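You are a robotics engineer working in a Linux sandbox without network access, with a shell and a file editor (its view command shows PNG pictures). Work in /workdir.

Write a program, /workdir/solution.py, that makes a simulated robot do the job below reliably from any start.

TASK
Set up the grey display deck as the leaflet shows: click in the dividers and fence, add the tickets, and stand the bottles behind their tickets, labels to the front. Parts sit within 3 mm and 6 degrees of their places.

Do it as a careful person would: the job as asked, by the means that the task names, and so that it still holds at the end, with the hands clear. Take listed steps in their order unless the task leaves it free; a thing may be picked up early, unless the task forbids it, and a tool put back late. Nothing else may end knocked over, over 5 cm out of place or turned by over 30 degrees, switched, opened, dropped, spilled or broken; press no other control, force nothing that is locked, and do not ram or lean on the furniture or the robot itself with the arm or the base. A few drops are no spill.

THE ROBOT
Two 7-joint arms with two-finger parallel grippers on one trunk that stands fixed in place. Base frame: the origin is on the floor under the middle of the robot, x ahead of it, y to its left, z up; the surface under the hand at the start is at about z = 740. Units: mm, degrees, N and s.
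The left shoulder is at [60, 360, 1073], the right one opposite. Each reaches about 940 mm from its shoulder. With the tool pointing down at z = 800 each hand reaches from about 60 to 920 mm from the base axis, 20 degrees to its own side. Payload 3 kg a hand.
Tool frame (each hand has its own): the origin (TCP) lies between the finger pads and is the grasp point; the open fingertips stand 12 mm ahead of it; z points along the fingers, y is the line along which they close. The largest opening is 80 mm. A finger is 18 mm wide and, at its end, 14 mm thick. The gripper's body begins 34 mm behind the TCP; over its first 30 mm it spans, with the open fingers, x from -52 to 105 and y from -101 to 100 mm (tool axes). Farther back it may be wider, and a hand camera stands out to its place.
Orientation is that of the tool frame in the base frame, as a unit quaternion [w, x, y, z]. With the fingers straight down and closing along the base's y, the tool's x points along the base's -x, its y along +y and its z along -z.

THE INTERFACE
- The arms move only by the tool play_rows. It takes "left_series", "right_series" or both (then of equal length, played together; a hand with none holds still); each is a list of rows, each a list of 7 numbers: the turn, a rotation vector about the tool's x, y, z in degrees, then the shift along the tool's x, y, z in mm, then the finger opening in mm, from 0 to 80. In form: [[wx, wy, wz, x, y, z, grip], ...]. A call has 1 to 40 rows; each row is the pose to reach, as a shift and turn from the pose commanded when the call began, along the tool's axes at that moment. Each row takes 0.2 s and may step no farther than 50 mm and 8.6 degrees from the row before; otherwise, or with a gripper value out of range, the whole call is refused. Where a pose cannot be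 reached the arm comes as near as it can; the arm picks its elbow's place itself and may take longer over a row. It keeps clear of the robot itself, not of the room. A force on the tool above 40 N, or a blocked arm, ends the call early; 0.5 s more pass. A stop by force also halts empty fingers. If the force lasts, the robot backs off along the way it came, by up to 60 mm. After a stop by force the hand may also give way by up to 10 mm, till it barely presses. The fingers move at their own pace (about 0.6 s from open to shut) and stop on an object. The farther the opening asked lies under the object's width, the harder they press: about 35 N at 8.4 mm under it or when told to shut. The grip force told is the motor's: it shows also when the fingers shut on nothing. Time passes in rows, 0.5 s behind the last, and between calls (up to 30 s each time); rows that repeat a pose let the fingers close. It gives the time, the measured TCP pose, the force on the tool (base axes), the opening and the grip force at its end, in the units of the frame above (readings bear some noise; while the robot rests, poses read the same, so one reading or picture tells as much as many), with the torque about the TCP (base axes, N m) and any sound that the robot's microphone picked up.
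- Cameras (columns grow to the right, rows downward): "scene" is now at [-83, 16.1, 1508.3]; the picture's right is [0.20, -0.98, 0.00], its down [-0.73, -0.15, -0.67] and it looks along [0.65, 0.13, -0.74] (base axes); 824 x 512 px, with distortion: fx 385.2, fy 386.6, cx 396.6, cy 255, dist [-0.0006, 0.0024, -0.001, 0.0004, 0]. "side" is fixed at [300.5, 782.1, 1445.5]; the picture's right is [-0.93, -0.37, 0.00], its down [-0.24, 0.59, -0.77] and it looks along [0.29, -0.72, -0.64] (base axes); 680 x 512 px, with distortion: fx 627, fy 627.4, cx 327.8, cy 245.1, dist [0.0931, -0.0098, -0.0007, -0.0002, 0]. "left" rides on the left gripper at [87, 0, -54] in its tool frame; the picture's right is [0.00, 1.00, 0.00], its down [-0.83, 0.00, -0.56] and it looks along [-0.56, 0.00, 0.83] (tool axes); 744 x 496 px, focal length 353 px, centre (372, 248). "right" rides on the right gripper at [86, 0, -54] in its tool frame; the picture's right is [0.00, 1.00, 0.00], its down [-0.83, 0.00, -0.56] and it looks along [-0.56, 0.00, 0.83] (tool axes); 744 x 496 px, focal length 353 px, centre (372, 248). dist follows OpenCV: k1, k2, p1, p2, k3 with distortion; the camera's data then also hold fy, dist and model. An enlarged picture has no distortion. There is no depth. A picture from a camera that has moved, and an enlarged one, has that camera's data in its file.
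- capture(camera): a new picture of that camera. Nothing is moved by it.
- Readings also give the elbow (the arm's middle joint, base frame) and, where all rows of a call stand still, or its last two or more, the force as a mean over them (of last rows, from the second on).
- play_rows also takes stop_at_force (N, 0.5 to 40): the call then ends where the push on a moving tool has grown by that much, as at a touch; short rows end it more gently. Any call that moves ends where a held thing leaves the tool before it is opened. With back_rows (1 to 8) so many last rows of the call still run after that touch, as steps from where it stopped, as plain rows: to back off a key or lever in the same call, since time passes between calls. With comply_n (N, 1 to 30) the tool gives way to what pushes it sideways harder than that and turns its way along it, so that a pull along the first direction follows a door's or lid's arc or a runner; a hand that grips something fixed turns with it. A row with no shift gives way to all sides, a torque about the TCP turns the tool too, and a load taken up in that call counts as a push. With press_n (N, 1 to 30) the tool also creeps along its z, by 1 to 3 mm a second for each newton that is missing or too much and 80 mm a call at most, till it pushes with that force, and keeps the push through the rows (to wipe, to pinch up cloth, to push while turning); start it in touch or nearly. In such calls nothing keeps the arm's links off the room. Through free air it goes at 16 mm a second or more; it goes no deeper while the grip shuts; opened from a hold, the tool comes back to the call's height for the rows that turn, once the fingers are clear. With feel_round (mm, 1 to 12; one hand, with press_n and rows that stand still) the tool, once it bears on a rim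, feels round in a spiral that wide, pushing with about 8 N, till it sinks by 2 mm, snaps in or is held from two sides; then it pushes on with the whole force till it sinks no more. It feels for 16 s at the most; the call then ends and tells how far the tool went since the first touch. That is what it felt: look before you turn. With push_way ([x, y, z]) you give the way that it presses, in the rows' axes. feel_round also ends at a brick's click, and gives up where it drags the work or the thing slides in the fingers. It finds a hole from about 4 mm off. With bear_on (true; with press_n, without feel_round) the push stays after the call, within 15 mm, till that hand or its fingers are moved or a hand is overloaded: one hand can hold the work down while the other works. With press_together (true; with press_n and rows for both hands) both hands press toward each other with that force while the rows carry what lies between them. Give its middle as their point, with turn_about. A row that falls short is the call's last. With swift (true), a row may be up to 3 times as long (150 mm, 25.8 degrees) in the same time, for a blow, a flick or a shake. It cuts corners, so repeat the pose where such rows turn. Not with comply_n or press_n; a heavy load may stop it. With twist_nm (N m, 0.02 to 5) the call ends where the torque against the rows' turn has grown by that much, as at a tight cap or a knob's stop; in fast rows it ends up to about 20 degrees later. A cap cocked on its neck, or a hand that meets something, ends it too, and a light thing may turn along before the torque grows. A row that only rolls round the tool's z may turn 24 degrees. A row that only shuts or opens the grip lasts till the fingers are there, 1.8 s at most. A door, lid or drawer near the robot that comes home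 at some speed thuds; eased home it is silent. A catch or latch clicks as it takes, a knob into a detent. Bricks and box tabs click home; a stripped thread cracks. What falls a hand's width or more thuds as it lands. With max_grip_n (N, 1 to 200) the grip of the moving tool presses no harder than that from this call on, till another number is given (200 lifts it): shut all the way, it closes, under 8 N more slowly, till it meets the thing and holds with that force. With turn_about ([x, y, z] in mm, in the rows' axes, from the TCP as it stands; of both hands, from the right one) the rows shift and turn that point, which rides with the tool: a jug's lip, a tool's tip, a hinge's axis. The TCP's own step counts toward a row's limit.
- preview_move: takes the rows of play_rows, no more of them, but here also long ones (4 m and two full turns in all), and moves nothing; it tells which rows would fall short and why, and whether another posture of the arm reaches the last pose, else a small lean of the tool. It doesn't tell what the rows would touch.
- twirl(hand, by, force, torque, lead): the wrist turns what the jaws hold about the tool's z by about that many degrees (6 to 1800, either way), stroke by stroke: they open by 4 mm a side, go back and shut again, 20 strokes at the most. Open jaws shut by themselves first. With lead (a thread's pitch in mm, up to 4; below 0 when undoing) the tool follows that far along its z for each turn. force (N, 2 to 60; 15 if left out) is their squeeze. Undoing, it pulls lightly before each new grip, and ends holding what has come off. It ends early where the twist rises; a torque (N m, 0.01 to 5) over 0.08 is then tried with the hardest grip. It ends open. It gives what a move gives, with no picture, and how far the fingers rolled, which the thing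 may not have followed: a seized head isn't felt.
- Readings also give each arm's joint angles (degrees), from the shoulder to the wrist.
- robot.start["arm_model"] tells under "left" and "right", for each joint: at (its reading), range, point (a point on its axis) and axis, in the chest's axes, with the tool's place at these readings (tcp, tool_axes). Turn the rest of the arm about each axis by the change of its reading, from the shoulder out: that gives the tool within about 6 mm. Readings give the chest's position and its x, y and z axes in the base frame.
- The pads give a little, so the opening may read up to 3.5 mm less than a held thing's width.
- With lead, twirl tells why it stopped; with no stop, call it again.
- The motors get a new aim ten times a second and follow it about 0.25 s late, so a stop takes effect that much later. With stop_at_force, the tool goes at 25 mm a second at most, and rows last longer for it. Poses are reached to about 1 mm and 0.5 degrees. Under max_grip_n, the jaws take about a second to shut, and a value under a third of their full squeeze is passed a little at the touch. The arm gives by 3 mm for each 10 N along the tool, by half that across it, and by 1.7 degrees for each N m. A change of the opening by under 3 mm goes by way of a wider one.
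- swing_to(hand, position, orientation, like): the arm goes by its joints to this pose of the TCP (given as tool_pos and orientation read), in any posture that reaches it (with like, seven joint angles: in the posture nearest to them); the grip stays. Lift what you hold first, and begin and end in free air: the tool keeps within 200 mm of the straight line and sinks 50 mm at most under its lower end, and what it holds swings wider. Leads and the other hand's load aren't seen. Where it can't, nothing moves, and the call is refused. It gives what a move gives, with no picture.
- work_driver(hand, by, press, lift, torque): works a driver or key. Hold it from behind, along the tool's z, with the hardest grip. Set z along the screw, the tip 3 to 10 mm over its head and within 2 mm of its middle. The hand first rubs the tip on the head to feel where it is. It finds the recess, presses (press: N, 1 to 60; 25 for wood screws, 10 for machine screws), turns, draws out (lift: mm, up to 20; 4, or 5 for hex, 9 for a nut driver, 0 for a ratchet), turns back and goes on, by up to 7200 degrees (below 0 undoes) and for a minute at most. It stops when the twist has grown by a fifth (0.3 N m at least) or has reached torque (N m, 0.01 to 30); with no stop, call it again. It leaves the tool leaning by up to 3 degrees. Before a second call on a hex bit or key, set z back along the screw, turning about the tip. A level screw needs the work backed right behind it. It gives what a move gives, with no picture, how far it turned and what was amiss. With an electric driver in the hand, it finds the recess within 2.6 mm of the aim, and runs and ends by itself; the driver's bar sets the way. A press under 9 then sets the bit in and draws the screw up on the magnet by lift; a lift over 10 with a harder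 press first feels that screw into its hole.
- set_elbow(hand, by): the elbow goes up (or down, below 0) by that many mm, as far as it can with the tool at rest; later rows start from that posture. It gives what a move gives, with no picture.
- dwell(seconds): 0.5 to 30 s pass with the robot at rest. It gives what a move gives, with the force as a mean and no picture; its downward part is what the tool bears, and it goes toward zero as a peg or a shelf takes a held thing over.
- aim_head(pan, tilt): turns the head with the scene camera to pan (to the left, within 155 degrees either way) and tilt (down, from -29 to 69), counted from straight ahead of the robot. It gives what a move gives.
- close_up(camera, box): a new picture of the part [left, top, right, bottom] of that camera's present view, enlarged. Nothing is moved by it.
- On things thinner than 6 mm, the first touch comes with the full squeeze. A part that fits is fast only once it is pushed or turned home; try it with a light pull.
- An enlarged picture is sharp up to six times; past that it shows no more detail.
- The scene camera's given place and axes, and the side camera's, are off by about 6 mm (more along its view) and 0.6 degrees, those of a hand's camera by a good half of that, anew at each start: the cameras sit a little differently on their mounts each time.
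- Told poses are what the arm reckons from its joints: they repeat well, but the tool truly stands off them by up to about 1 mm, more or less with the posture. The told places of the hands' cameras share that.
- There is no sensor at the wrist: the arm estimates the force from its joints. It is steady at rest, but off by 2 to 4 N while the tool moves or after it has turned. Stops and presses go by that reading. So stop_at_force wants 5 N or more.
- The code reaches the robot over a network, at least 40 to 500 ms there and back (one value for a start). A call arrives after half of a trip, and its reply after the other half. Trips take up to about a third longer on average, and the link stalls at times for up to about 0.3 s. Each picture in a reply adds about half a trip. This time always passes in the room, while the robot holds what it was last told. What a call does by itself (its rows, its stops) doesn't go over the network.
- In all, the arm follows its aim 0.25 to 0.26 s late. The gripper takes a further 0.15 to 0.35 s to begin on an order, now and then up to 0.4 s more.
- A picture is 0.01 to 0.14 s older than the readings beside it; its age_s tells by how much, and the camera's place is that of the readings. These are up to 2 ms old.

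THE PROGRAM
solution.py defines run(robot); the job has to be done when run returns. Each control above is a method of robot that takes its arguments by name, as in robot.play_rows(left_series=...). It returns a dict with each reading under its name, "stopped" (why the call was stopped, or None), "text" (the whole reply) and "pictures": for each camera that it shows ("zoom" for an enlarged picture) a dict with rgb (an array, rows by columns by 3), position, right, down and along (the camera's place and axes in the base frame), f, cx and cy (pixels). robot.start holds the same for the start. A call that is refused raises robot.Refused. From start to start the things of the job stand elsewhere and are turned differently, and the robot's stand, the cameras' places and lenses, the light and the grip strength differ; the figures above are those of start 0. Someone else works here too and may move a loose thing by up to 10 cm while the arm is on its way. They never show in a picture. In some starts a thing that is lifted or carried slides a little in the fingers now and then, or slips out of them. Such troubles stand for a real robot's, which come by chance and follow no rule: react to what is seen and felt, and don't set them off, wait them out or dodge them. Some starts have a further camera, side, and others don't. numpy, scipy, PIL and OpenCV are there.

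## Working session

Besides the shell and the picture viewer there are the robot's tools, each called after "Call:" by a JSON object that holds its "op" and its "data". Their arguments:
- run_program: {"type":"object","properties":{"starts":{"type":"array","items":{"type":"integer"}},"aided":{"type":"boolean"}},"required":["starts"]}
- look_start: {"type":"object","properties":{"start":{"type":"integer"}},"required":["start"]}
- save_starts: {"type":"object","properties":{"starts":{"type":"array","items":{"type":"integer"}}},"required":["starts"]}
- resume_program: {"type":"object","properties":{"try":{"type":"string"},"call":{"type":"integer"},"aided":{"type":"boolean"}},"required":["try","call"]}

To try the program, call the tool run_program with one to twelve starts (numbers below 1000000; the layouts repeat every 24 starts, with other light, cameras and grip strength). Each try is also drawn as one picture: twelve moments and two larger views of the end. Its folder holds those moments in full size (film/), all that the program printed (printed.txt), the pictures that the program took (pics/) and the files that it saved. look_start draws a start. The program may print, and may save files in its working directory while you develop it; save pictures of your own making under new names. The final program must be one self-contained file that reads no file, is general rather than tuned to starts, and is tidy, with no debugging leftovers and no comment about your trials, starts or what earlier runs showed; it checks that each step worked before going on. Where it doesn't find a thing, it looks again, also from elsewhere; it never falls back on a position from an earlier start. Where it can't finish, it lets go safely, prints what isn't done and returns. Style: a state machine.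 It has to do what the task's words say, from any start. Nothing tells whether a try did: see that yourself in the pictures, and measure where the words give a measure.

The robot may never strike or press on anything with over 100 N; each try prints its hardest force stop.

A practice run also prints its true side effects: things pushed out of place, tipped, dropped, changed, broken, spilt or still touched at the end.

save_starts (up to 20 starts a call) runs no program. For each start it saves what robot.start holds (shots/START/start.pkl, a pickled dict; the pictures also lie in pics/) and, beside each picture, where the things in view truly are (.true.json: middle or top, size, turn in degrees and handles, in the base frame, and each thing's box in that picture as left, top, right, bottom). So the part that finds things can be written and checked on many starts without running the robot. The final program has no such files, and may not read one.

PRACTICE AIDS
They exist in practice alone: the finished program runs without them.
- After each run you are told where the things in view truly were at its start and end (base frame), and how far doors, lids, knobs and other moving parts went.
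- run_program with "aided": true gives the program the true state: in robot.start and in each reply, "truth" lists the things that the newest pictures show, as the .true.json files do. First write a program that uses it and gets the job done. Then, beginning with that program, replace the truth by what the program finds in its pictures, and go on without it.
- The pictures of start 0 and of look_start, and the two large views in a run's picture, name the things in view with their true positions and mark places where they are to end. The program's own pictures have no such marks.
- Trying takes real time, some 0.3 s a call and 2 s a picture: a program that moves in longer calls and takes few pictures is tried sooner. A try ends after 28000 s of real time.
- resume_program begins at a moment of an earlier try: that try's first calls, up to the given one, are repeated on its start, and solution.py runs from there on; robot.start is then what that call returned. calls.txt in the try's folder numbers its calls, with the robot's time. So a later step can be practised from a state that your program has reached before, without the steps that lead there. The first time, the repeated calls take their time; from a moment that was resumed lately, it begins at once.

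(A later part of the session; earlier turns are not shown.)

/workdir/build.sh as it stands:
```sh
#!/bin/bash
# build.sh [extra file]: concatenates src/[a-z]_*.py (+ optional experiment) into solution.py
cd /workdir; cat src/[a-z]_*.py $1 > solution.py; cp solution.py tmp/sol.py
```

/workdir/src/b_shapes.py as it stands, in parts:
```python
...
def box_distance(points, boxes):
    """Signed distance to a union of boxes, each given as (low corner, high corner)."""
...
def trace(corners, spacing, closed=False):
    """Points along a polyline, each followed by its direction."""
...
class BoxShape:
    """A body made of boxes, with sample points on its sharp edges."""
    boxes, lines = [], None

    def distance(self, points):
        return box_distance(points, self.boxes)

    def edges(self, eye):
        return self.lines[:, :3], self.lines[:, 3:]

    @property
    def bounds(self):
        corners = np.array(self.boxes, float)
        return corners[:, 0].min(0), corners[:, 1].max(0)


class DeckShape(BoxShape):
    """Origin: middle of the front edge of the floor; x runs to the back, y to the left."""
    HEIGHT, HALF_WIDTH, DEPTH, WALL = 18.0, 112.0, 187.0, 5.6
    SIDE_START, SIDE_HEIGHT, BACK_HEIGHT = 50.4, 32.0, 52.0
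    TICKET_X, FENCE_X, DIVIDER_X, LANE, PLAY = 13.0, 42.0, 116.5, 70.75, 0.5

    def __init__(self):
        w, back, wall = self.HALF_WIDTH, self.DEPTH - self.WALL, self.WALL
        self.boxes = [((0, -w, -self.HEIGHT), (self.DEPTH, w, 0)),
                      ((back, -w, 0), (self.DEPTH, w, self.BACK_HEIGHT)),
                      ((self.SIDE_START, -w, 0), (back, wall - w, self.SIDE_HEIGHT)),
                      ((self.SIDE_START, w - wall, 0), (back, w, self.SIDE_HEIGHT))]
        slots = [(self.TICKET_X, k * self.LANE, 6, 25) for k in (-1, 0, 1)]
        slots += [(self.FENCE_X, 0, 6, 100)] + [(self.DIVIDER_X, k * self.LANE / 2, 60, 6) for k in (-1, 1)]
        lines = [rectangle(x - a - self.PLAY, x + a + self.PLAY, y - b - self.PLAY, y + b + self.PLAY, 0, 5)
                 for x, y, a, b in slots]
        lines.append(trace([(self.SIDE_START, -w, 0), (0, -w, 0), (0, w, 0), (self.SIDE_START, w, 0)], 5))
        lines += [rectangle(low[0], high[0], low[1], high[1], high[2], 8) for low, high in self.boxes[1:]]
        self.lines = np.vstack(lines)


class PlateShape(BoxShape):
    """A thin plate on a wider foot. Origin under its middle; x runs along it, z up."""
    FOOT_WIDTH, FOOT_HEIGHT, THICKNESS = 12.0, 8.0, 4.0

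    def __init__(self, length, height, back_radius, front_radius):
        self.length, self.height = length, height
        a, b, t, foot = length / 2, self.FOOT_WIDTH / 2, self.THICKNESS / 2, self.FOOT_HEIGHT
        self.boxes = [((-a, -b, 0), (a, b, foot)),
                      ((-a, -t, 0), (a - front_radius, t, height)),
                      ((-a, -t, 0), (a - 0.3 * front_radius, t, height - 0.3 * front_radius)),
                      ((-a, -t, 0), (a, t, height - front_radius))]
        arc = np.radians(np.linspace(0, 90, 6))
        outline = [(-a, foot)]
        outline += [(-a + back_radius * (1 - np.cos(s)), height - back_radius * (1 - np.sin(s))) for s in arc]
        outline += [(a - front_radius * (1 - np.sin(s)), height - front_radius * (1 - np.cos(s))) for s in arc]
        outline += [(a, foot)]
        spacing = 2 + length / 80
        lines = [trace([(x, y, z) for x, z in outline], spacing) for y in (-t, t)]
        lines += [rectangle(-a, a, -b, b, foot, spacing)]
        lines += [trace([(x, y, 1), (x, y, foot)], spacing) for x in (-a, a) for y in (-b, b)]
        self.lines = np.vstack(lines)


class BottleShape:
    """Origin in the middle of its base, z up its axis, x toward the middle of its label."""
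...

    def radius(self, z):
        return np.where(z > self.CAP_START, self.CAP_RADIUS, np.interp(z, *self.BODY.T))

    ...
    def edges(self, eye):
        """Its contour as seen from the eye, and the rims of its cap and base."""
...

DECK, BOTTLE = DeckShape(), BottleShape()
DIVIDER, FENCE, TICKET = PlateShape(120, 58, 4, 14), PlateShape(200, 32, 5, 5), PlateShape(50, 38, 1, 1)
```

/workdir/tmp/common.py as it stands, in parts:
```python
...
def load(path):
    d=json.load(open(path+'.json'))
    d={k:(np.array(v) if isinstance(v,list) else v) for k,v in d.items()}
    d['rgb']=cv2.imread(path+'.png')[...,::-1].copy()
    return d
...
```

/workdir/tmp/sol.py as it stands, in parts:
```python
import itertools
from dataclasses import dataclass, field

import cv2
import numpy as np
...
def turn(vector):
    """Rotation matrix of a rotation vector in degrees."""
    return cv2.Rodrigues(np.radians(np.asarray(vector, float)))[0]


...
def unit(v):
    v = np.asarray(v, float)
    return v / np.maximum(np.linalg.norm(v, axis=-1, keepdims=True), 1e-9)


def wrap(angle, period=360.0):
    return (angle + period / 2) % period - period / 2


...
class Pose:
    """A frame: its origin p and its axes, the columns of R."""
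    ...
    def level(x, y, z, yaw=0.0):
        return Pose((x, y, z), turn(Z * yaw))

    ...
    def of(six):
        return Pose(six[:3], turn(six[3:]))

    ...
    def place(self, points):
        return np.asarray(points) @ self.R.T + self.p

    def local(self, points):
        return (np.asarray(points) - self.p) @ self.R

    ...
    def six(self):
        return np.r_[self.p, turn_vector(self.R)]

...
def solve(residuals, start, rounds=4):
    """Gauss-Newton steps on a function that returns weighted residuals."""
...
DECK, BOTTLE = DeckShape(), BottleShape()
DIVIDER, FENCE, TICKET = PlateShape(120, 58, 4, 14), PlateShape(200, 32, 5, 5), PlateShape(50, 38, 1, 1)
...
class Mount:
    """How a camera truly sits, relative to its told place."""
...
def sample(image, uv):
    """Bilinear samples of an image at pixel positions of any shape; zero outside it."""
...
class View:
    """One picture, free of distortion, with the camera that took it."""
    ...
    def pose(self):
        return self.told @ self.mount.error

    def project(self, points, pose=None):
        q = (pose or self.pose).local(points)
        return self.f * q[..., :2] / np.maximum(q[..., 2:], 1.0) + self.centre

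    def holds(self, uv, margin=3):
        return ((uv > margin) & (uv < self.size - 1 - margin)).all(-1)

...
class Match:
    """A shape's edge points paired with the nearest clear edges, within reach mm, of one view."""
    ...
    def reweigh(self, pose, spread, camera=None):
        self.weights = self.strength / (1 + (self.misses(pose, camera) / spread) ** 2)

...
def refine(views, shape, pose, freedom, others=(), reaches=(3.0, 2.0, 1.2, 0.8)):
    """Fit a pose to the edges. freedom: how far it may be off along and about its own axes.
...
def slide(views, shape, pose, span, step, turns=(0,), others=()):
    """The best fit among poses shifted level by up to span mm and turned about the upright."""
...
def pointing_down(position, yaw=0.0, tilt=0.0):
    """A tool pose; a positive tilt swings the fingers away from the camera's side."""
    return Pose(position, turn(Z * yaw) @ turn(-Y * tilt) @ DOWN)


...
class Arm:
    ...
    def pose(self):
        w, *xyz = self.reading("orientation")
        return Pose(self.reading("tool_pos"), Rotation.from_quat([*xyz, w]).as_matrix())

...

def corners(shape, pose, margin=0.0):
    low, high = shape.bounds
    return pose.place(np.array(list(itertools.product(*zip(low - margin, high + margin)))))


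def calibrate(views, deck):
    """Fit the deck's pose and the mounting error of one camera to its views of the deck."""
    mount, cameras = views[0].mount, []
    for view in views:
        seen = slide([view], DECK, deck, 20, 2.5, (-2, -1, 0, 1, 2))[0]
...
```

View /workdir/tmp/m1.png

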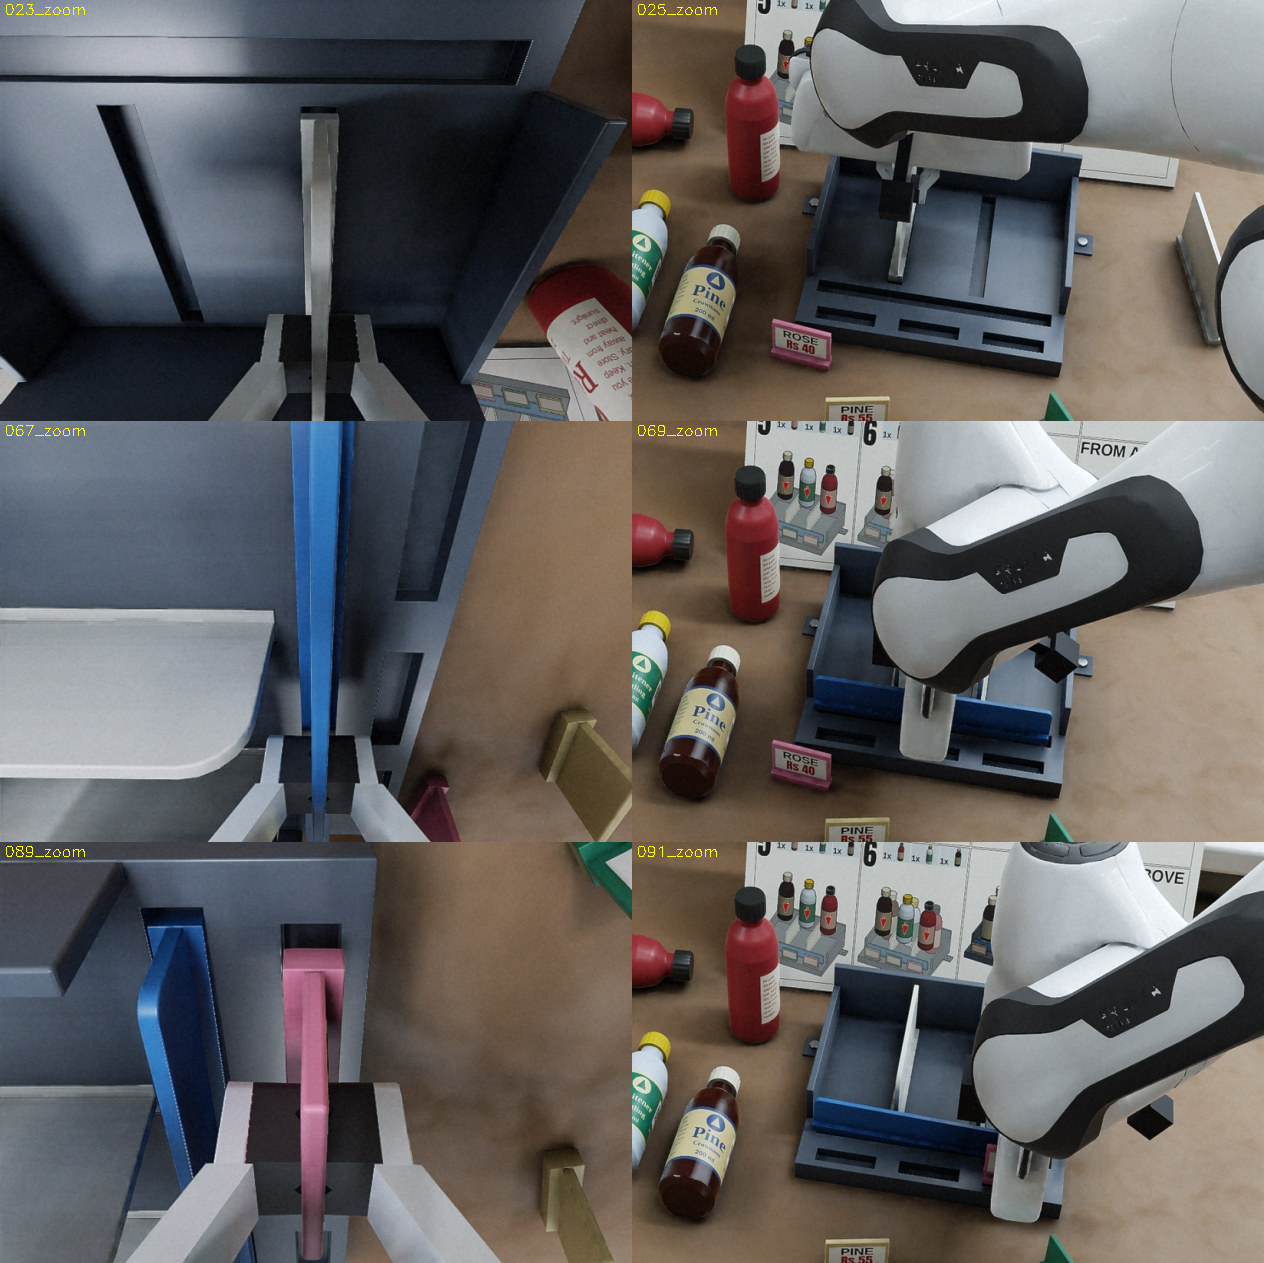

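```bash
cd /workdir
./build.sh; cd tmp; cat >> common.py <<'E'
def truth_pose(t):
    from sol import Pose,turn,Z,X,Y,DIVIDER,FENCE,TICKET,BOTTLE
    n=t['name']; c=np.array(t['centre'],float)
    kind='pine' if 'pine' in n else 'rose' if 'rose' in n else 'whitener' if 'whitener' in n else ''
    if 'divider' in n: return 'divider',DIVIDER,Pose.level(c[0],c[1],c[2]-29,t['yaw']-90)
    if 'fence' in n: return 'fence',FENCE,Pose.level(c[0],c[1],c[2]-16,t['yaw'])
    if 'ticket' in n: return kind+' ticket',TICKET,Pose.level(c[0],c[1],c[2]-19,t['yaw'])
    if 'bottle' in n and 'small' in n:
        R=turn(Z*(t['yaw']-90)) if t['tilt']<40 else turn(Z*(t['yaw']+90))@turn(Y*90)@turn(Z*180)
        return kind+' bottle',BOTTLE,Pose(c-R[:,2]*71,R)
    return None,None,None
E
cat > col.py <<'E'
from common import *
from sol import *
import pickle
out=[]
for s in range(28):
    st=pickle.load(open(f'../shots/{s}/start.pkl','rb'))
    for cam in ('left','right','scene'):
        v=View(st['pictures'][cam],Mount())
        T=[truth_pose(t) for t in json.load(open(f'../shots/{s}/pics/000_{cam}.true.json'))['things']]
        def add(name,W):
            uv=v.project(W); k=v.holds(uv)
            if k.sum()>3: out.append((s,cam,name,sample(v.rgb,uv[k])))
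        g=np.array([(x,y,740) for x in range(380,460,10) for y in range(50,400,20)]+[(x,y,740) for x in range(600,850,20) for y in range(-400,-340,20)])
        add('table',g)
        for name,sh,p in T:
            if not name or not v.holds(v.project(p.p)): continue
            p,sc=slide([v],sh,p,12,1.5); p,q=refine([v],sh,p,(3,3,3,1,1,1))
            if q<0.7 or sc<0.3: continue
            eye=p.local(v.pose.p)
            if sh is BOTTLE:
                a=np.arctan2(eye[1],eye[0])+np.linspace(-.9,.9,7)
                for part,zs,r in (('body',(10,16,88,96),24),('label',range(30,76,6),24),('cap',(131,134,138),13.7)):
                    if part=='label' and p.lean<40: continue
                    add(name.split()[0]+' '+part,p.place([(r*np.cos(t),r*np.sin(t),z) for t in a for z in zs]))
            else:
                L=sh.length/2-3; sg=np.sign(eye[1])
                W=[(x,0,sh.height) for x in np.linspace(-L+10,L-12,10)]
                if abs(eye[1])>60: W+=[(x,6*sg,5) for x in np.linspace(-L,L,10)]+[(x,2*sg,sh.height-2.5) for x in np.linspace(-L,L-12,10)]
                add(name,p.place(W))
pickle.dump(out,open('col.pkl','wb'))
names=sorted(set(o[2] for o in out))
for n in names:
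    M=np.array([np.median(o[3],0) for o in out if o[2]==n]); l=np.log(M+8)
    f=np.c_[l[:,0]-l[:,1],l[:,2]-l[:,1],M.max(1)/100]
    print(f'{n:16s}',len(M),*[np.percentile(f[:,k],[2,15,50,85,98]).round(2) for k in range(3)])
E
time python3 col.py
```

```text
divider          110 [-0.06 -0.03  0.    0.03  0.09] [-0.14 -0.07 -0.03 -0.    0.02] [0.83 1.33 1.8  2.31 2.55]
fence            46 [-0.66 -0.47 -0.18 -0.05  0.07] [0.05 0.11 0.26 0.37 0.48] [0.85 1.01 1.46 2.09 2.47]
pine body        63 [0.24 0.35 0.54 0.68 0.77] [-0.39 -0.31 -0.2  -0.09  0.  ] [0.36 0.43 0.49 0.67 0.76]
pine cap         63 [-0.03 -0.01  0.01  0.04  0.07] [-0.12 -0.09 -0.05 -0.03 -0.02] [1.67 1.88 2.07 2.27 2.44]
pine label       63 [-0.03  0.    0.02  0.05  0.1 ] [-0.28 -0.21 -0.15 -0.11 -0.09] [1.45 1.6  1.83 2.13 2.2 ]
pine ticket      63 [-0.    0.03  0.08  0.17  0.23] [-0.48 -0.39 -0.28 -0.14 -0.1 ] [0.76 1.04 1.29 2.07 2.41]
rose body        57 [0.75 0.94 1.03 1.18 1.23] [-0.13 -0.08 -0.03  0.05  0.15] [0.55 0.72 0.89 1.34 1.55]
rose cap         48 [-0.09 -0.06  0.02  0.13  0.37] [-0.23 -0.13 -0.06 -0.    0.06] [0.16 0.2  0.29 0.47 0.63]
rose label       16 [-0.01  0.01  0.05  0.09  0.11] [-0.09 -0.07 -0.05 -0.02  0.03] [1.37 1.53 1.77 1.98 2.13]
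rose ticket      54 [0.16 0.2  0.36 0.54 0.64] [-0.04  0.02  0.1   0.15  0.19] [0.88 1.12 1.37 2.2  2.53]
table            73 [0.02 0.08 0.16 0.19 0.23] [-0.35 -0.28 -0.23 -0.15 -0.1 ] [0.84 1.3  1.52 1.89 2.31]
whitener body    103 [-0.1  -0.08 -0.05 -0.02  0.01] [-0.02  0.01  0.03  0.06  0.07] [1.73 1.86 2.11 2.35 2.52]
whitener cap     88 [0.01 0.04 0.08 0.12 0.16] [-1.45 -1.23 -0.97 -0.68 -0.3 ] [1.38 1.66 1.89 2.18 2.42]
whitener label   99 [-0.95 -0.75 -0.53 -0.35 -0.3 ] [-0.33 -0.25 -0.2  -0.15 -0.12] [0.82 1.16 1.39 1.7  2.06]
whitener ticket  53 [-0.9  -0.76 -0.26 -0.07  0.09] [-0.4  -0.31 -0.19 -0.13 -0.08] [0.43 0.61 0.89 1.41 1.7 ]
real	0m25.353s
user	0m24.773s
sys	0m0.618s
```

```bash
cd /workdir/tmp; cat > c.py <<'E'
from common import *
from sol import *
m=Mount(); v=View(load('../runs/004_start0/pics/005_zoom'),m); deck=Pose.level(588,50,758)
p,s=slide([v],DECK,deck,25,2,(-2,-1,0,1,2)); p,q=refine([v],DECK,p,(10,10,10,.6,.6,.6)); print(p.six(),s,q)
m.error=v.told.inverse()@deck@p.inverse()@v.told; print(m.error.six())
v=View(load('../runs/004_start0/pics/004_zoom'),m)
v2=View(load('../runs/005_start0/pics/054_zoom'),Mount(Pose.of([1.01,-2.81,-0.91,0.16,-0.19,0.03])))
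v3=View(load('../runs/005_start0/pics/007_zoom'),Mount(Pose.of([0.12,-3.1,-0.85,0.08,-0.21,-0.14])))
def res(x):
    P=Pose.level(x[0],x[1],x[2],x[3])@Pose((0,0,0),turn(Y*x[4])); w,h=x[5:]
    r=(v.project(P.place([(0,w,h),(0,-w,h),(0,-w,0)]))-[(168,21),(684,60),(621,428)]).ravel()
    return np.r_[r,(v2.project(P.place([0,w,0]))-(1284-744,137))*.3,(v3.project(P.place([0,-w,0]))-(832-744,927-496))*.5]
x=solve(res,[820,50,742,3,20,190,290],8); print(x,res(x))
E
python3 c.py
cd ..; cat > src/d_kinematics.py <<'E'
# ----------------------------------------------------------------------------
# Kinematics of an arm
# ----------------------------------------------------------------------------

class Chain:
    """Forward and inverse kinematics for many postures at once."""
    MARGINS = np.array([8, 8, 8, 6, 10, 10, 14])     # kept from the joints' limits
    LEAST_BEND = 46.0                                # the elbow is never planned straighter

    def __init__(self, model, chest):
        self.at = np.array(model["at"], float)
        self.low = np.array(model["range"])[:, 0] + self.MARGINS
        self.high = np.array(model["range"])[:, 1] - self.MARGINS
        self.low[3] = self.LEAST_BEND
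        self.points = chest.place(model["point"])
        self.axes = unit(model["axis"]) @ chest.R.T
        self.tool = chest @ Pose(model["tcp"], Rotation.from_matrix(np.transpose(model["tool_axes"])).as_matrix())
        self.roll_sign = np.sign(self.axes[6] @ self.tool.R[:, 2])

    def forward(self, q):
        """Tool positions and axes, and each joint's point and axis, for postures q."""
        R, t = np.broadcast_to(np.eye(3), (len(q), 3, 3)), np.zeros((len(q), 3))
        points, axes = [], []
        for point, axis, angle in zip(self.points, self.axes, np.radians(q - self.at).T):
            points.append(R @ point + t)
            axes.append(R @ axis)
            k = np.cross(np.eye(3), axis)
            R = R @ (np.eye(3) + np.sin(angle)[:, None, None] * k + (1 - np.cos(angle))[:, None, None] * k @ k)
            t = points[-1] - R @ point
        return R @ self.tool.p + t, R @ self.tool.R, np.stack(points, 1), np.stack(axes, 1)

    def inverse(self, poses):
        """For each pose the easiest posture and its strain, which is infinite out of reach."""
        rolls = np.linspace(self.low[6], self.high[6], 7)[1::2]
        p = np.repeat([pose.p for pose in poses], len(rolls), 0)
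        R = np.repeat([pose.R for pose in poses], len(rolls), 0)
        q = np.tile([0.0, 15, 10, 110, 0, 70, 0], (len(p), 1))
        q[:, 0] = self.axes[0, 2] * np.degrees(np.arctan2(*(p - self.points[0])[:, 1::-1].T)) - 10
        q[:, 6] = np.tile(rolls, len(poses))
        for step in range(30):
            tcp, axes_now, points, axes = self.forward(q)
            spin = Rotation.from_matrix(R @ axes_now.transpose(0, 2, 1)).as_rotvec()
            error = np.hstack([(p - tcp) / 300, spin])
            J = np.concatenate([np.cross(axes, tcp[:, None] - points) / 300, axes], 2).transpose(0, 2, 1)
            settle = np.zeros_like(q)
            settle[:, 2] = np.radians(10 - q[:, 2]) * (0.3 if step < 22 else 0)
            wanted = error - (J @ settle[..., None])[..., 0]
            change = J.transpose(0, 2, 1) @ np.linalg.solve(J @ J.transpose(0, 2, 1) + 0.003 * np.eye(6),
                                                            wanted[..., None])
            change = np.degrees(change[..., 0] + settle)
            change /= np.maximum(np.abs(change).max(1, keepdims=True) / 25, 1)
            q = np.clip(q + change, self.low - 1, self.high + 1)
        room = np.minimum(q - self.low, self.high - q)
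        strain = np.exp(-room / 10).sum(1) + (q[:, 4] / 60) ** 2 + ((q[:, 2] - 10) / 40) ** 2
        strain[(np.abs(error).max(1) > 0.004) | (room.min(1) < 0)] = np.inf
        best = strain.reshape(len(poses), -1).argmin(1) + len(rolls) * np.arange(len(poses))
        return q[best], strain[best]

    def balls(self, q):
        """Centres of balls that cover the forearm and wrist in one posture."""
        points = self.forward(np.array([q], float))[2][0]
        return np.vstack([np.linspace(points[3], points[4], 6), (points[4] + points[6]) / 2])


E
./build.sh; cd tmp; cat > d.py <<'E'
from common import *
from sol import *
import pickle,time
st=pickle.load(open('../shots/0/start.pkl','rb'))
chest=Pose(st['chest position'],np.array(st['chest axes']).T)
C={h:Chain(st['arm_model'][h],chest) for h in ('left','right')}
t=time.time()
for h,P in [('right',[pointing_down((630,30,1007),0),pointing_down((652,76,1007),-50),pointing_down((689,13,1014),85,-10),pointing_down((704,85,801)),pointing_down((754,135,801),0,16),pointing_down((754,135,801),0,24),pointing_down((500,-100,810),180+20,-90)]),
            ('left',[pointing_down((630,30,1007),0),pointing_down((687,61,1062),-85,-10),pointing_down((860,400,764),90),pointing_down((840,400,764),-90),pointing_down((600,300,764),180),pointing_down((480,250,810),180,-90),pointing_down((480,250,810),150,-90),pointing_down((480,250,810),120,-80)])]:
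    q,s=C[h].inverse(P)
    for a,b,p in zip(q,s,P): print(h,p.p,p.R[:,2].round(2),a.round(),round(b,2))
print(time.time()-t)
t=time.time(); C['left'].inverse([pointing_down((630,30,1007),i) for i in range(300)]); print(time.time()-t)
E
python3 d.py
```

```text
[587.32985841  56.86791499 749.28120913   0.36238533   0.5759521    0.38256391] 0.6025081865743407 0.9978401727861771
[-3.76622747  3.43344711 -5.99530889  0.49418754  0.60366618 -0.02765707]
[819.42297628  52.75061265 742.99444321   2.59609062  29.68258684 210.78343953 302.26075368] [ 0.1650504   0.17430682  0.16525172 -0.13160785 -0.59372746  0.01757669  0.07331592 -0.33876734 -0.63955804  0.35993355]
right [ 630.   30. 1007.] [ 0.  0. -1.] [28. 28.  8. 88. -4. 64. 37.] 0.02
right [ 652.   76. 1007.] [ 0.  0. -1.] [30. 38.  9. 73. -6. 70. 89.] 0.29
right [ 689.   13. 1014.] [-0.02 -0.17 -0.98] [ 27.  43.   9.  63. -14.  81. -48.] 0.24
right [704.  85. 801.] [ 0.  0. -1.] [31. 65.  6. 55. -7. 60. 37.] 0.51
right [754. 135. 801.] [ 0.28  0.   -0.96] [  19.   84.   51.   45.  -75.   61. -196.] inf
right [754. 135. 801.] [ 0.41  0.   -0.91] [  18.   82.   49.   45.  -77.   57. -196.] inf
right [ 500. -100.  810.] [ 0.94  0.34 -0.  ] [  45.   35.   -6.  148. -155.   92.    4.] inf
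left [ 630.   30. 1007.] [ 0.  0. -1.] [22. 23. 10. 97. -4. 60. 33.] 0.01
left [ 687.   61. 1062.] [-0.02  0.17 -0.98] [ 21.  32.  10.  75. -13.  80. -53.] 0.11
left [860. 400. 764.] [ 0.  0. -1.] [ -22.   87.   57.   45.  -63.   73. -196.] inf
left [840. 400. 764.] [ 0.  0. -1.] [ -8.  70.   9.  53. -10.  58. -89.] 0.65
left [600. 300. 764.] [ 0.  0. -1.] [  -5.   32.    9.  126.  -13.   22. -164.] 0.12
left [480. 250. 810.] [ 1. -0. -0.] [  17.   34.    9.  159. -155.  104.    1.] inf
left [480. 250. 810.] [ 0.87 -0.5  -0.  ] [-15.  35.  10. 157. 144.  96. -12.] 6.46
left [480. 250. 810.] [ 0.49 -0.85 -0.17] [-20.  29.  10. 148. 108.  74.   2.] 3.41
0.04181241989135742
0.24266290664672852
```

```bash
cd /workdir; python3 - <<'E'
s=open('src/d_kinematics.py').read()
s=s.replace("""        rolls = np.linspace(self.low[6], self.high[6], 7)[1::2]
        p = np.repeat([pose.p for pose in poses], len(rolls), 0)
        R = np.repeat([pose.R for pose in poses], len(rolls), 0)
""","""        swivels = (0,) if min(pose.lean for pose in poses) > 140 else (-70, 0, 70)
        seeds = list(itertools.product(swivels, np.linspace(self.low[6], self.high[6], 7)[1::2]))
        p = np.repeat([pose.p for pose in poses], len(seeds), 0)
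        R = np.repeat([pose.R for pose in poses], len(seeds), 0)
""").replace("q[:, 6] = np.tile(rolls, len(poses))","q[:, [4, 6]] = np.tile(seeds, (len(poses), 1))").replace("len(rolls) * np.arange","len(seeds) * np.arange")
open('src/d_kinematics.py','w').write(s)
E
./build.sh; cd tmp; cat > d.py <<'E'
from common import *
from sol import *
import pickle,time
st=pickle.load(open('../shots/0/start.pkl','rb'))
chest=Pose(st['chest position'],np.array(st['chest axes']).T)
C=Chain(st['arm_model']['left'],chest)
for spot in [(450,250,810),(480,50,810)]:
  for flip,tilt in [(0,45),(0,60),(1,60),(1,75),(1,90)]:
    az=np.arange(-180,180,30)
    q,s=C.inverse([pointing_down(spot,a+180*flip,-tilt if flip else tilt) for a in az])
    print(spot,'camera up' if flip else 'camera down',tilt,' '.join(f'{a}:{b:.1f}' for a,b in zip(az,s) if b<9),q[s.argmin()].round())
E
python3 d.py
```

```text
(450, 250, 810) camera down 45 -180:0.1 -150:0.2 -120:0.6 -90:1.7 -60:3.1 120:1.0 150:0.3 [   1.   29.   11.  122.    4.   74. -170.]
(450, 250, 810) camera down 60 -180:0.1 -150:0.2 -120:0.6 -90:1.7 -60:4.0 30:4.5 120:0.9 150:0.3 [   0.   39.   11.  110.    4.   91. -169.]
(450, 250, 810) camera up 60 -180:0.0 -150:0.2 -120:0.6 -90:1.7 -60:3.9 30:3.9 60:1.8 90:0.8 120:0.3 150:0.1 [  1.  39.  10. 110.   5.  91.  10.]
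(450, 250, 810) camera up 75 -180:0.0 -150:0.2 -120:0.6 -90:1.6 -60:3.6 -30:8.0 30:3.7 60:1.8 90:0.8 120:0.3 150:0.1 [  1.  49.  10.  97.   6. 108.  11.]
(450, 250, 810) camera up 90 -180:0.1 -150:0.2 -120:0.6 -90:1.5 -60:3.1 -30:6.4 0:7.5 30:3.4 60:1.7 90:0.9 120:0.4 150:0.1 [  1.  60.  10.  85.   7. 124.  13.]
(480, 50, 810) camera down 45 -180:0.1 -150:0.3 -120:0.9 -90:1.7 -60:5.6 120:0.6 150:0.1 [  19.   42.   11.   99.   14.   80. -157.]
(480, 50, 810) camera down 60 -180:0.1 -150:0.4 -120:1.1 -90:2.2 -60:6.2 120:0.7 150:0.2 [  18.   52.   11.   85.   17.   98. -157.]
(480, 50, 810) camera up 60 -180:0.1 -150:0.4 -120:1.1 -90:2.8 -60:6.1 0:4.5 30:2.2 60:1.0 90:0.4 120:0.2 150:0.1 [ 28.  58.  10.  73.  -2. 109.   8.]
(480, 50, 810) camera up 75 -180:0.3 -150:0.5 -120:1.2 -90:2.8 -60:6.1 0:4.7 30:2.3 60:1.2 90:0.6 120:0.6 150:1.2 [ 18.  64.  10.  69.  21. 116.  25.]
(480, 50, 810) camera up 90 -180:1.3 -150:0.6 -120:1.3 -90:2.8 -60:5.6 0:4.7 30:2.4 60:1.3 90:0.9 [  8.  61.  11.  85.  45. 108.  31.]
```

```bash
cd /workdir
python3 - <<'E'
s=open('src/b_shapes.py').read()
s=s.replace('''    def edges(self, eye):
        return self.lines[:, :3], self.lines[:, 3:]
''','''    def edges(self, eye):
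        return self.lines[:, :3], self.lines[:, 3:]

    @property
    def skin(self):
        """Points on its surface, for keeping clear of it."""
        return self.lines[:, :3]
''')
s=s.replace('''class DeckShape(BoxShape):''','''def lattice(*axes):
    return np.array(list(itertools.product(*axes)), float)


class DeckShape(BoxShape):''')
s=s.replace('''        self.lines = np.vstack(lines)


class PlateShape''','''        self.lines = np.vstack(lines)


class LeafletShape(BoxShape):
    """Origin under the middle of its lower edge; the sheet leans back, toward x."""
    WIDTH, HEIGHT, SHEET = 420.0, 299.0, Pose((0, 0, 3), turn(Y * 29.7))

    def __init__(self):
        w, h = self.WIDTH / 2, self.HEIGHT
        self.lines = trace(self.SHEET.place([(0, -w, 0), (0, w, 0), (0, w, h), (0, -w, h)]), 10, closed=True)
        self.boxes = [((0, -w, 0), (h * 0.6, w, h * 0.88))]

    def distance(self, points):
        w = self.WIDTH / 2
        return box_distance(self.SHEET.local(points), [((0, -w, 0), (3, w, self.HEIGHT))])

    @property
    def skin(self):
        w = self.WIDTH / 2
        stand = lattice(np.arange(60, 181, 20), (-w, w), np.arange(0, 81, 20))
        return np.vstack([self.SHEET.place(lattice([0], np.linspace(-w, w, 22), np.linspace(0, self.HEIGHT, 16))),
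                          stand])


class PlateShape''')
s=s.replace('''    def radius(self, z):''','''    @property
    def skin(self):
        z, a = lattice([0, *range(5, 127, 11), 134, 142], np.radians(np.arange(0, 360, 24))).T
        return np.column_stack([self.radius(z) * np.cos(a), self.radius(z) * np.sin(a), z])

    def radius(self, z):''')
s=s.replace("DECK, BOTTLE = DeckShape(), BottleShape()","DECK, LEAFLET, BOTTLE = DeckShape(), LeafletShape(), BottleShape()")
s=s.rstrip()+'''


def corners(shape, pose, margin=0.0):
    low, high = shape.bounds
    return pose.place(lattice(*zip(low - margin, high + margin)))


'''
open('src/b_shapes.py','w').write(s)
s=open('src/e_arm.py').read()
s=s[:s.index('def corners(')]
open('src/e_arm.py','w').write(s)
E
cat > src/cc_colours.py <<'E'
# ----------------------------------------------------------------------------
# Colours
# ----------------------------------------------------------------------------

def ramp(value, zero, one):
    return np.clip((value - zero) / (one - zero), 0, 1)


def colours(view):
    """How much each pixel looks like each material of the kit, from 0 to 1."""
    if "colours" not in view.cache:
        log = np.log(cv2.GaussianBlur(view.rgb, (0, 0), 0.9) + 8)
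        a, b, light = log[..., 0] - log[..., 1], log[..., 2] - log[..., 1], log.max(2)
        hue, strength = np.degrees(np.arctan2(b, a)), np.hypot(a, b)
        wood = (np.abs(hue + 55) < 30) & (strength > 0.1) & (strength < 0.55) & (light > 4.2)
        wood_hue, wood_light = (np.median(hue[wood]), np.median(light[wood])) if wood.sum() > 500 else (-55, 5.0)
        light = light - wood_light

        def near(centre, width):
            return ramp(np.abs(wrap(hue - centre)), width + 10, width)
        view.cache["colours"] = {name: share.astype(np.float32) for name, share in {
            "table": near(wood_hue, 14) * ramp(strength, 0.03, 0.07) * ramp(light, -1.3, -1.0),
            "slate": near(135, 30) * ramp(strength, 0.06, 0.14) * ramp(strength, 0.7, 0.5),
            "blue": near(130, 25) * ramp(strength, 0.1, 0.3),
            "green": near(-160, 30) * ramp(strength, 0.1, 0.22),
            "pink": near(15, 25) * ramp(strength, 0.1, 0.2) * ramp(strength, 0.95, 0.75) * ramp(light, -1.0, -0.7),
            "red": near(0, 12) * ramp(strength, 0.45, 0.75),
            "brown": near(-15, 25) * ramp(light, -0.45, -0.75),
            "khaki": ramp(wrap(wood_hue - hue), 6, 14) * near(wood_hue - 25, 18) * ramp(strength, 0.08, 0.16)
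            * ramp(strength, 0.9, 0.7),
            "yellow": near(-83, 12) * ramp(strength, 0.35, 0.6),
            "white": ramp(strength, 0.17, 0.09) * ramp(light, -0.7, -0.4),
            "black": ramp(light, -0.5, -0.9) * ramp(strength, 0.35, 0.2),
        }.items()}
    return view.cache["colours"]


def colour_share(views, names, points):
    """How much the points look like any of the named materials, as a mean over the views that show them."""
    total, count = np.zeros(points.shape[:-1]), np.zeros(points.shape[:-1])
    for view in views:
        uv = view.project(points)
        shown = sample(view.open_area, uv)
        total += shown * sample(np.maximum.reduce([colours(view)[name] for name in names]), uv)
        count += shown
    return total / np.maximum(count, 0.7)


E
python3 - <<'E'
s=open('/workdir/src/c_vision.py').read()
s=s.replace('''    def project(self, points, pose=None):''','''    @cached_property
    def open_area(self):
        """One where the picture is not covered by the camera's own fingers."""
        area = np.ones(self.rgb.shape[:2], np.float32)
        for shape, pose in self.blockers:
            for box in shape.boxes:
                uv = np.clip(self.project(pose.place(lattice(*zip(*box)))), -1e4, 1e4)
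                cv2.fillConvexPoly(area, cv2.convexHull(uv.astype(np.int32)), 0)
        return area

    def project(self, points, pose=None):''')
open('/workdir/src/c_vision.py','w').write(s)
s=open('/workdir/src/a_geometry.py').read()
s=s.replace("from dataclasses import dataclass, field\n","from dataclasses import dataclass, field\nfrom functools import cached_property\n")
open('/workdir/src/a_geometry.py','w').write(s)
E
sed -i 's#src/\[a-z\]_\*.py#$(LC_ALL=C ls src/[a-z]*_*.py | grep -v exp_lib)#' build.sh; mv src/exp_lib.py tmp/; cat > build.sh <<'E'
#!/bin/bash
# build.sh [extra file]: concatenates src/*.py (+ optional experiment) into solution.py
cd /workdir; cat $(LC_ALL=C ls src/*.py) $1 > solution.py; cp solution.py tmp/sol.py
E
cat > src/f_find.py <<'E'
# ----------------------------------------------------------------------------
# Finding things
# ----------------------------------------------------------------------------

def find_deck(view, table):
    """Where the deck stands, to a centimetre or so, or None."""
    cell, floor = 8.0, table + DECK.HEIGHT
    xs, ys = np.arange(250, 1100, cell), np.arange(-600, 600, cell)
    grid = lattice(xs, ys, [floor]).reshape(len(xs), len(ys), 3)
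    slate = cv2.blur(colour_share([view], ["slate"], grid), (26, 26))
    wood = cv2.blur(colour_share([view], ["table"], grid), (60, 60))
    merit, best = slate * ramp(wood, 0.1, 0.3), (0.25, None)
    for _ in range(3):
        middle = grid.reshape(-1, 3)[merit.argmax()]
        merit[np.linalg.norm(grid - middle, axis=2) < 150] = 0
        for yaw in range(-36, 37, 4):
            guess = Pose.level(*middle, yaw) @ Pose((-0.65 * DECK.DEPTH, 0, 0))
            pose, score = slide([view], DECK, guess, 44, 4)
            if score > best[0]:
                best = (score, pose)
    return best[1]


def anchor(view, deck, span=20, others=()):
    """Correct a view's camera so that it shows the deck where the deck is. Gives the quality of the fit."""
    seen = slide([view], DECK, deck, span, span / 8, (-1.5, 0, 1.5), others)[0]
    seen, share = refine([view], DECK, seen, (8, 8, 8, 0.6, 0.6, 0.6), others)
    if share > 0.4:
        view.mount.error = view.told.inverse() @ deck @ seen.inverse() @ view.pose
    return share


def calibrate(views, deck, floor=None):
    """Fit the deck's pose and one hand camera's mounting error to its views; floor is a height found by touch."""
    fits = []
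    for view in views:
        seen = slide([view], DECK, deck, 22, 2.5, (-3, -1.5, 0, 1.5, 3))[0]
        seen, share = refine([view], DECK, seen, (10, 10, 10, 2, 2, 2))
        if share > 0.5:
            fits.append((Match(view, DECK, seen, 1.0), seen))
            fits[-1][0].reweigh(seen, 0.4)
    if len(fits) < 3:
        return None

    def residuals(x):
        pose, error, wobbles = Pose.level(*x[:4]), Pose.of(x[4:10]), x[10:].reshape(-1, 6)
        misses = [match.misses(pose, match.view.told @ error @ Pose.of(wobble)) * match.weights / 0.6
                  for (match, _), wobble in zip(fits, wobbles)]
        return np.concatenate([*misses, x[4:10] / (3, 3, 3, 0.3, 0.3, 0.3),
                               (wobbles / (0.4, 0.4, 0.4, 0.05, 0.05, 0.05)).ravel(),
                               [0 if floor is None else (x[2] - floor) / 0.1]])
    x = solve(residuals, np.r_[fits[0][1].p, fits[0][1].yaw, np.zeros(6 + 6 * len(fits))])
    views[0].mount.error = Pose.of(x[4:10])
    return Pose.level(*x[:4])


E
./build.sh; cd tmp; cat > e.py <<'E'
from common import *
from sol import *
import pickle,time
for s in range(28):
    st=pickle.load(open(f'../shots/{s}/start.pkl','rb'))
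    v=View(st['pictures']['scene'],Mount()); t=time.time()
    d=find_deck(v,740)
    if d is None: print(s,None); continue
    p,q=refine([v],DECK,d,(5,5,0,0,0,2)); print(s,p.six()[[0,1,5]].round(),round(q,2),round(slide([v],DECK,p,4,4)[1],2),round(time.time()-t,1),end=' | ')
E
python3 e.py
```

```text
0 [580.  56.   0.] 0.8 0.69 1.3 | 1 [579.  -1.  -0.] 0.62 0.7 1.1 | 2 [630. 104.   0.] 0.73 0.68 1.1 | 3 [640. 152.  -0.] 0.89 0.71 1.1 | 4 [574.  45.  -1.] 0.75 0.62 1.1 | 5 [643.  91.  -0.] 0.89 0.67 1.1 | 6 [631. 111.  -0.] 0.87 0.72 1.2 | 7 [627. 104.  -1.] 0.85 0.73 0.9 | 8 [638.  59.  -0.] 0.87 0.67 0.8 | 9 [589.  45.   0.] 0.91 0.71 1.0 | 10 [628. -51.  -4.] 0.48 0.46 1.2 | 11 [590. 105.   0.] 0.87 0.69 1.0 | 12 [604.  -3.  -0.] 0.84 0.76 1.2 | 13 [636.   6.   0.] 0.9 0.74 1.0 | 14 [694.  59.  -0.] 0.91 0.71 0.9 | 15 [584.  60.  -0.] 0.78 0.69 1.0 | 16 [588.  52.  -0.] 0.84 0.72 0.9 | 17 [586.  95.  -1.] 0.89 0.7 0.9 | 18 [585.  46.   0.] 0.73 0.66 0.9 | 19 [587. 148.   0.] 0.77 0.75 0.9 | 20 [576. 108.   0.] 0.86 0.69 1.0 | 21 [591. 100.  -0.] 0.89 0.7 0.9 | 22 [585.  -4.   0.] 0.8 0.71 0.9 | 23 [568.  37.   1.] 0.78 0.66 0.9 | 24 [582.  46.   1.] 0.89 0.73 0.9 | 25 [581.  -6.  -0.] 0.75 0.67 1.0 | 26 [632. 100.   0.] 0.89 0.67 1.1 | 27 [632. 158.   0.] 0.9 0.73 1.2 | 
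```

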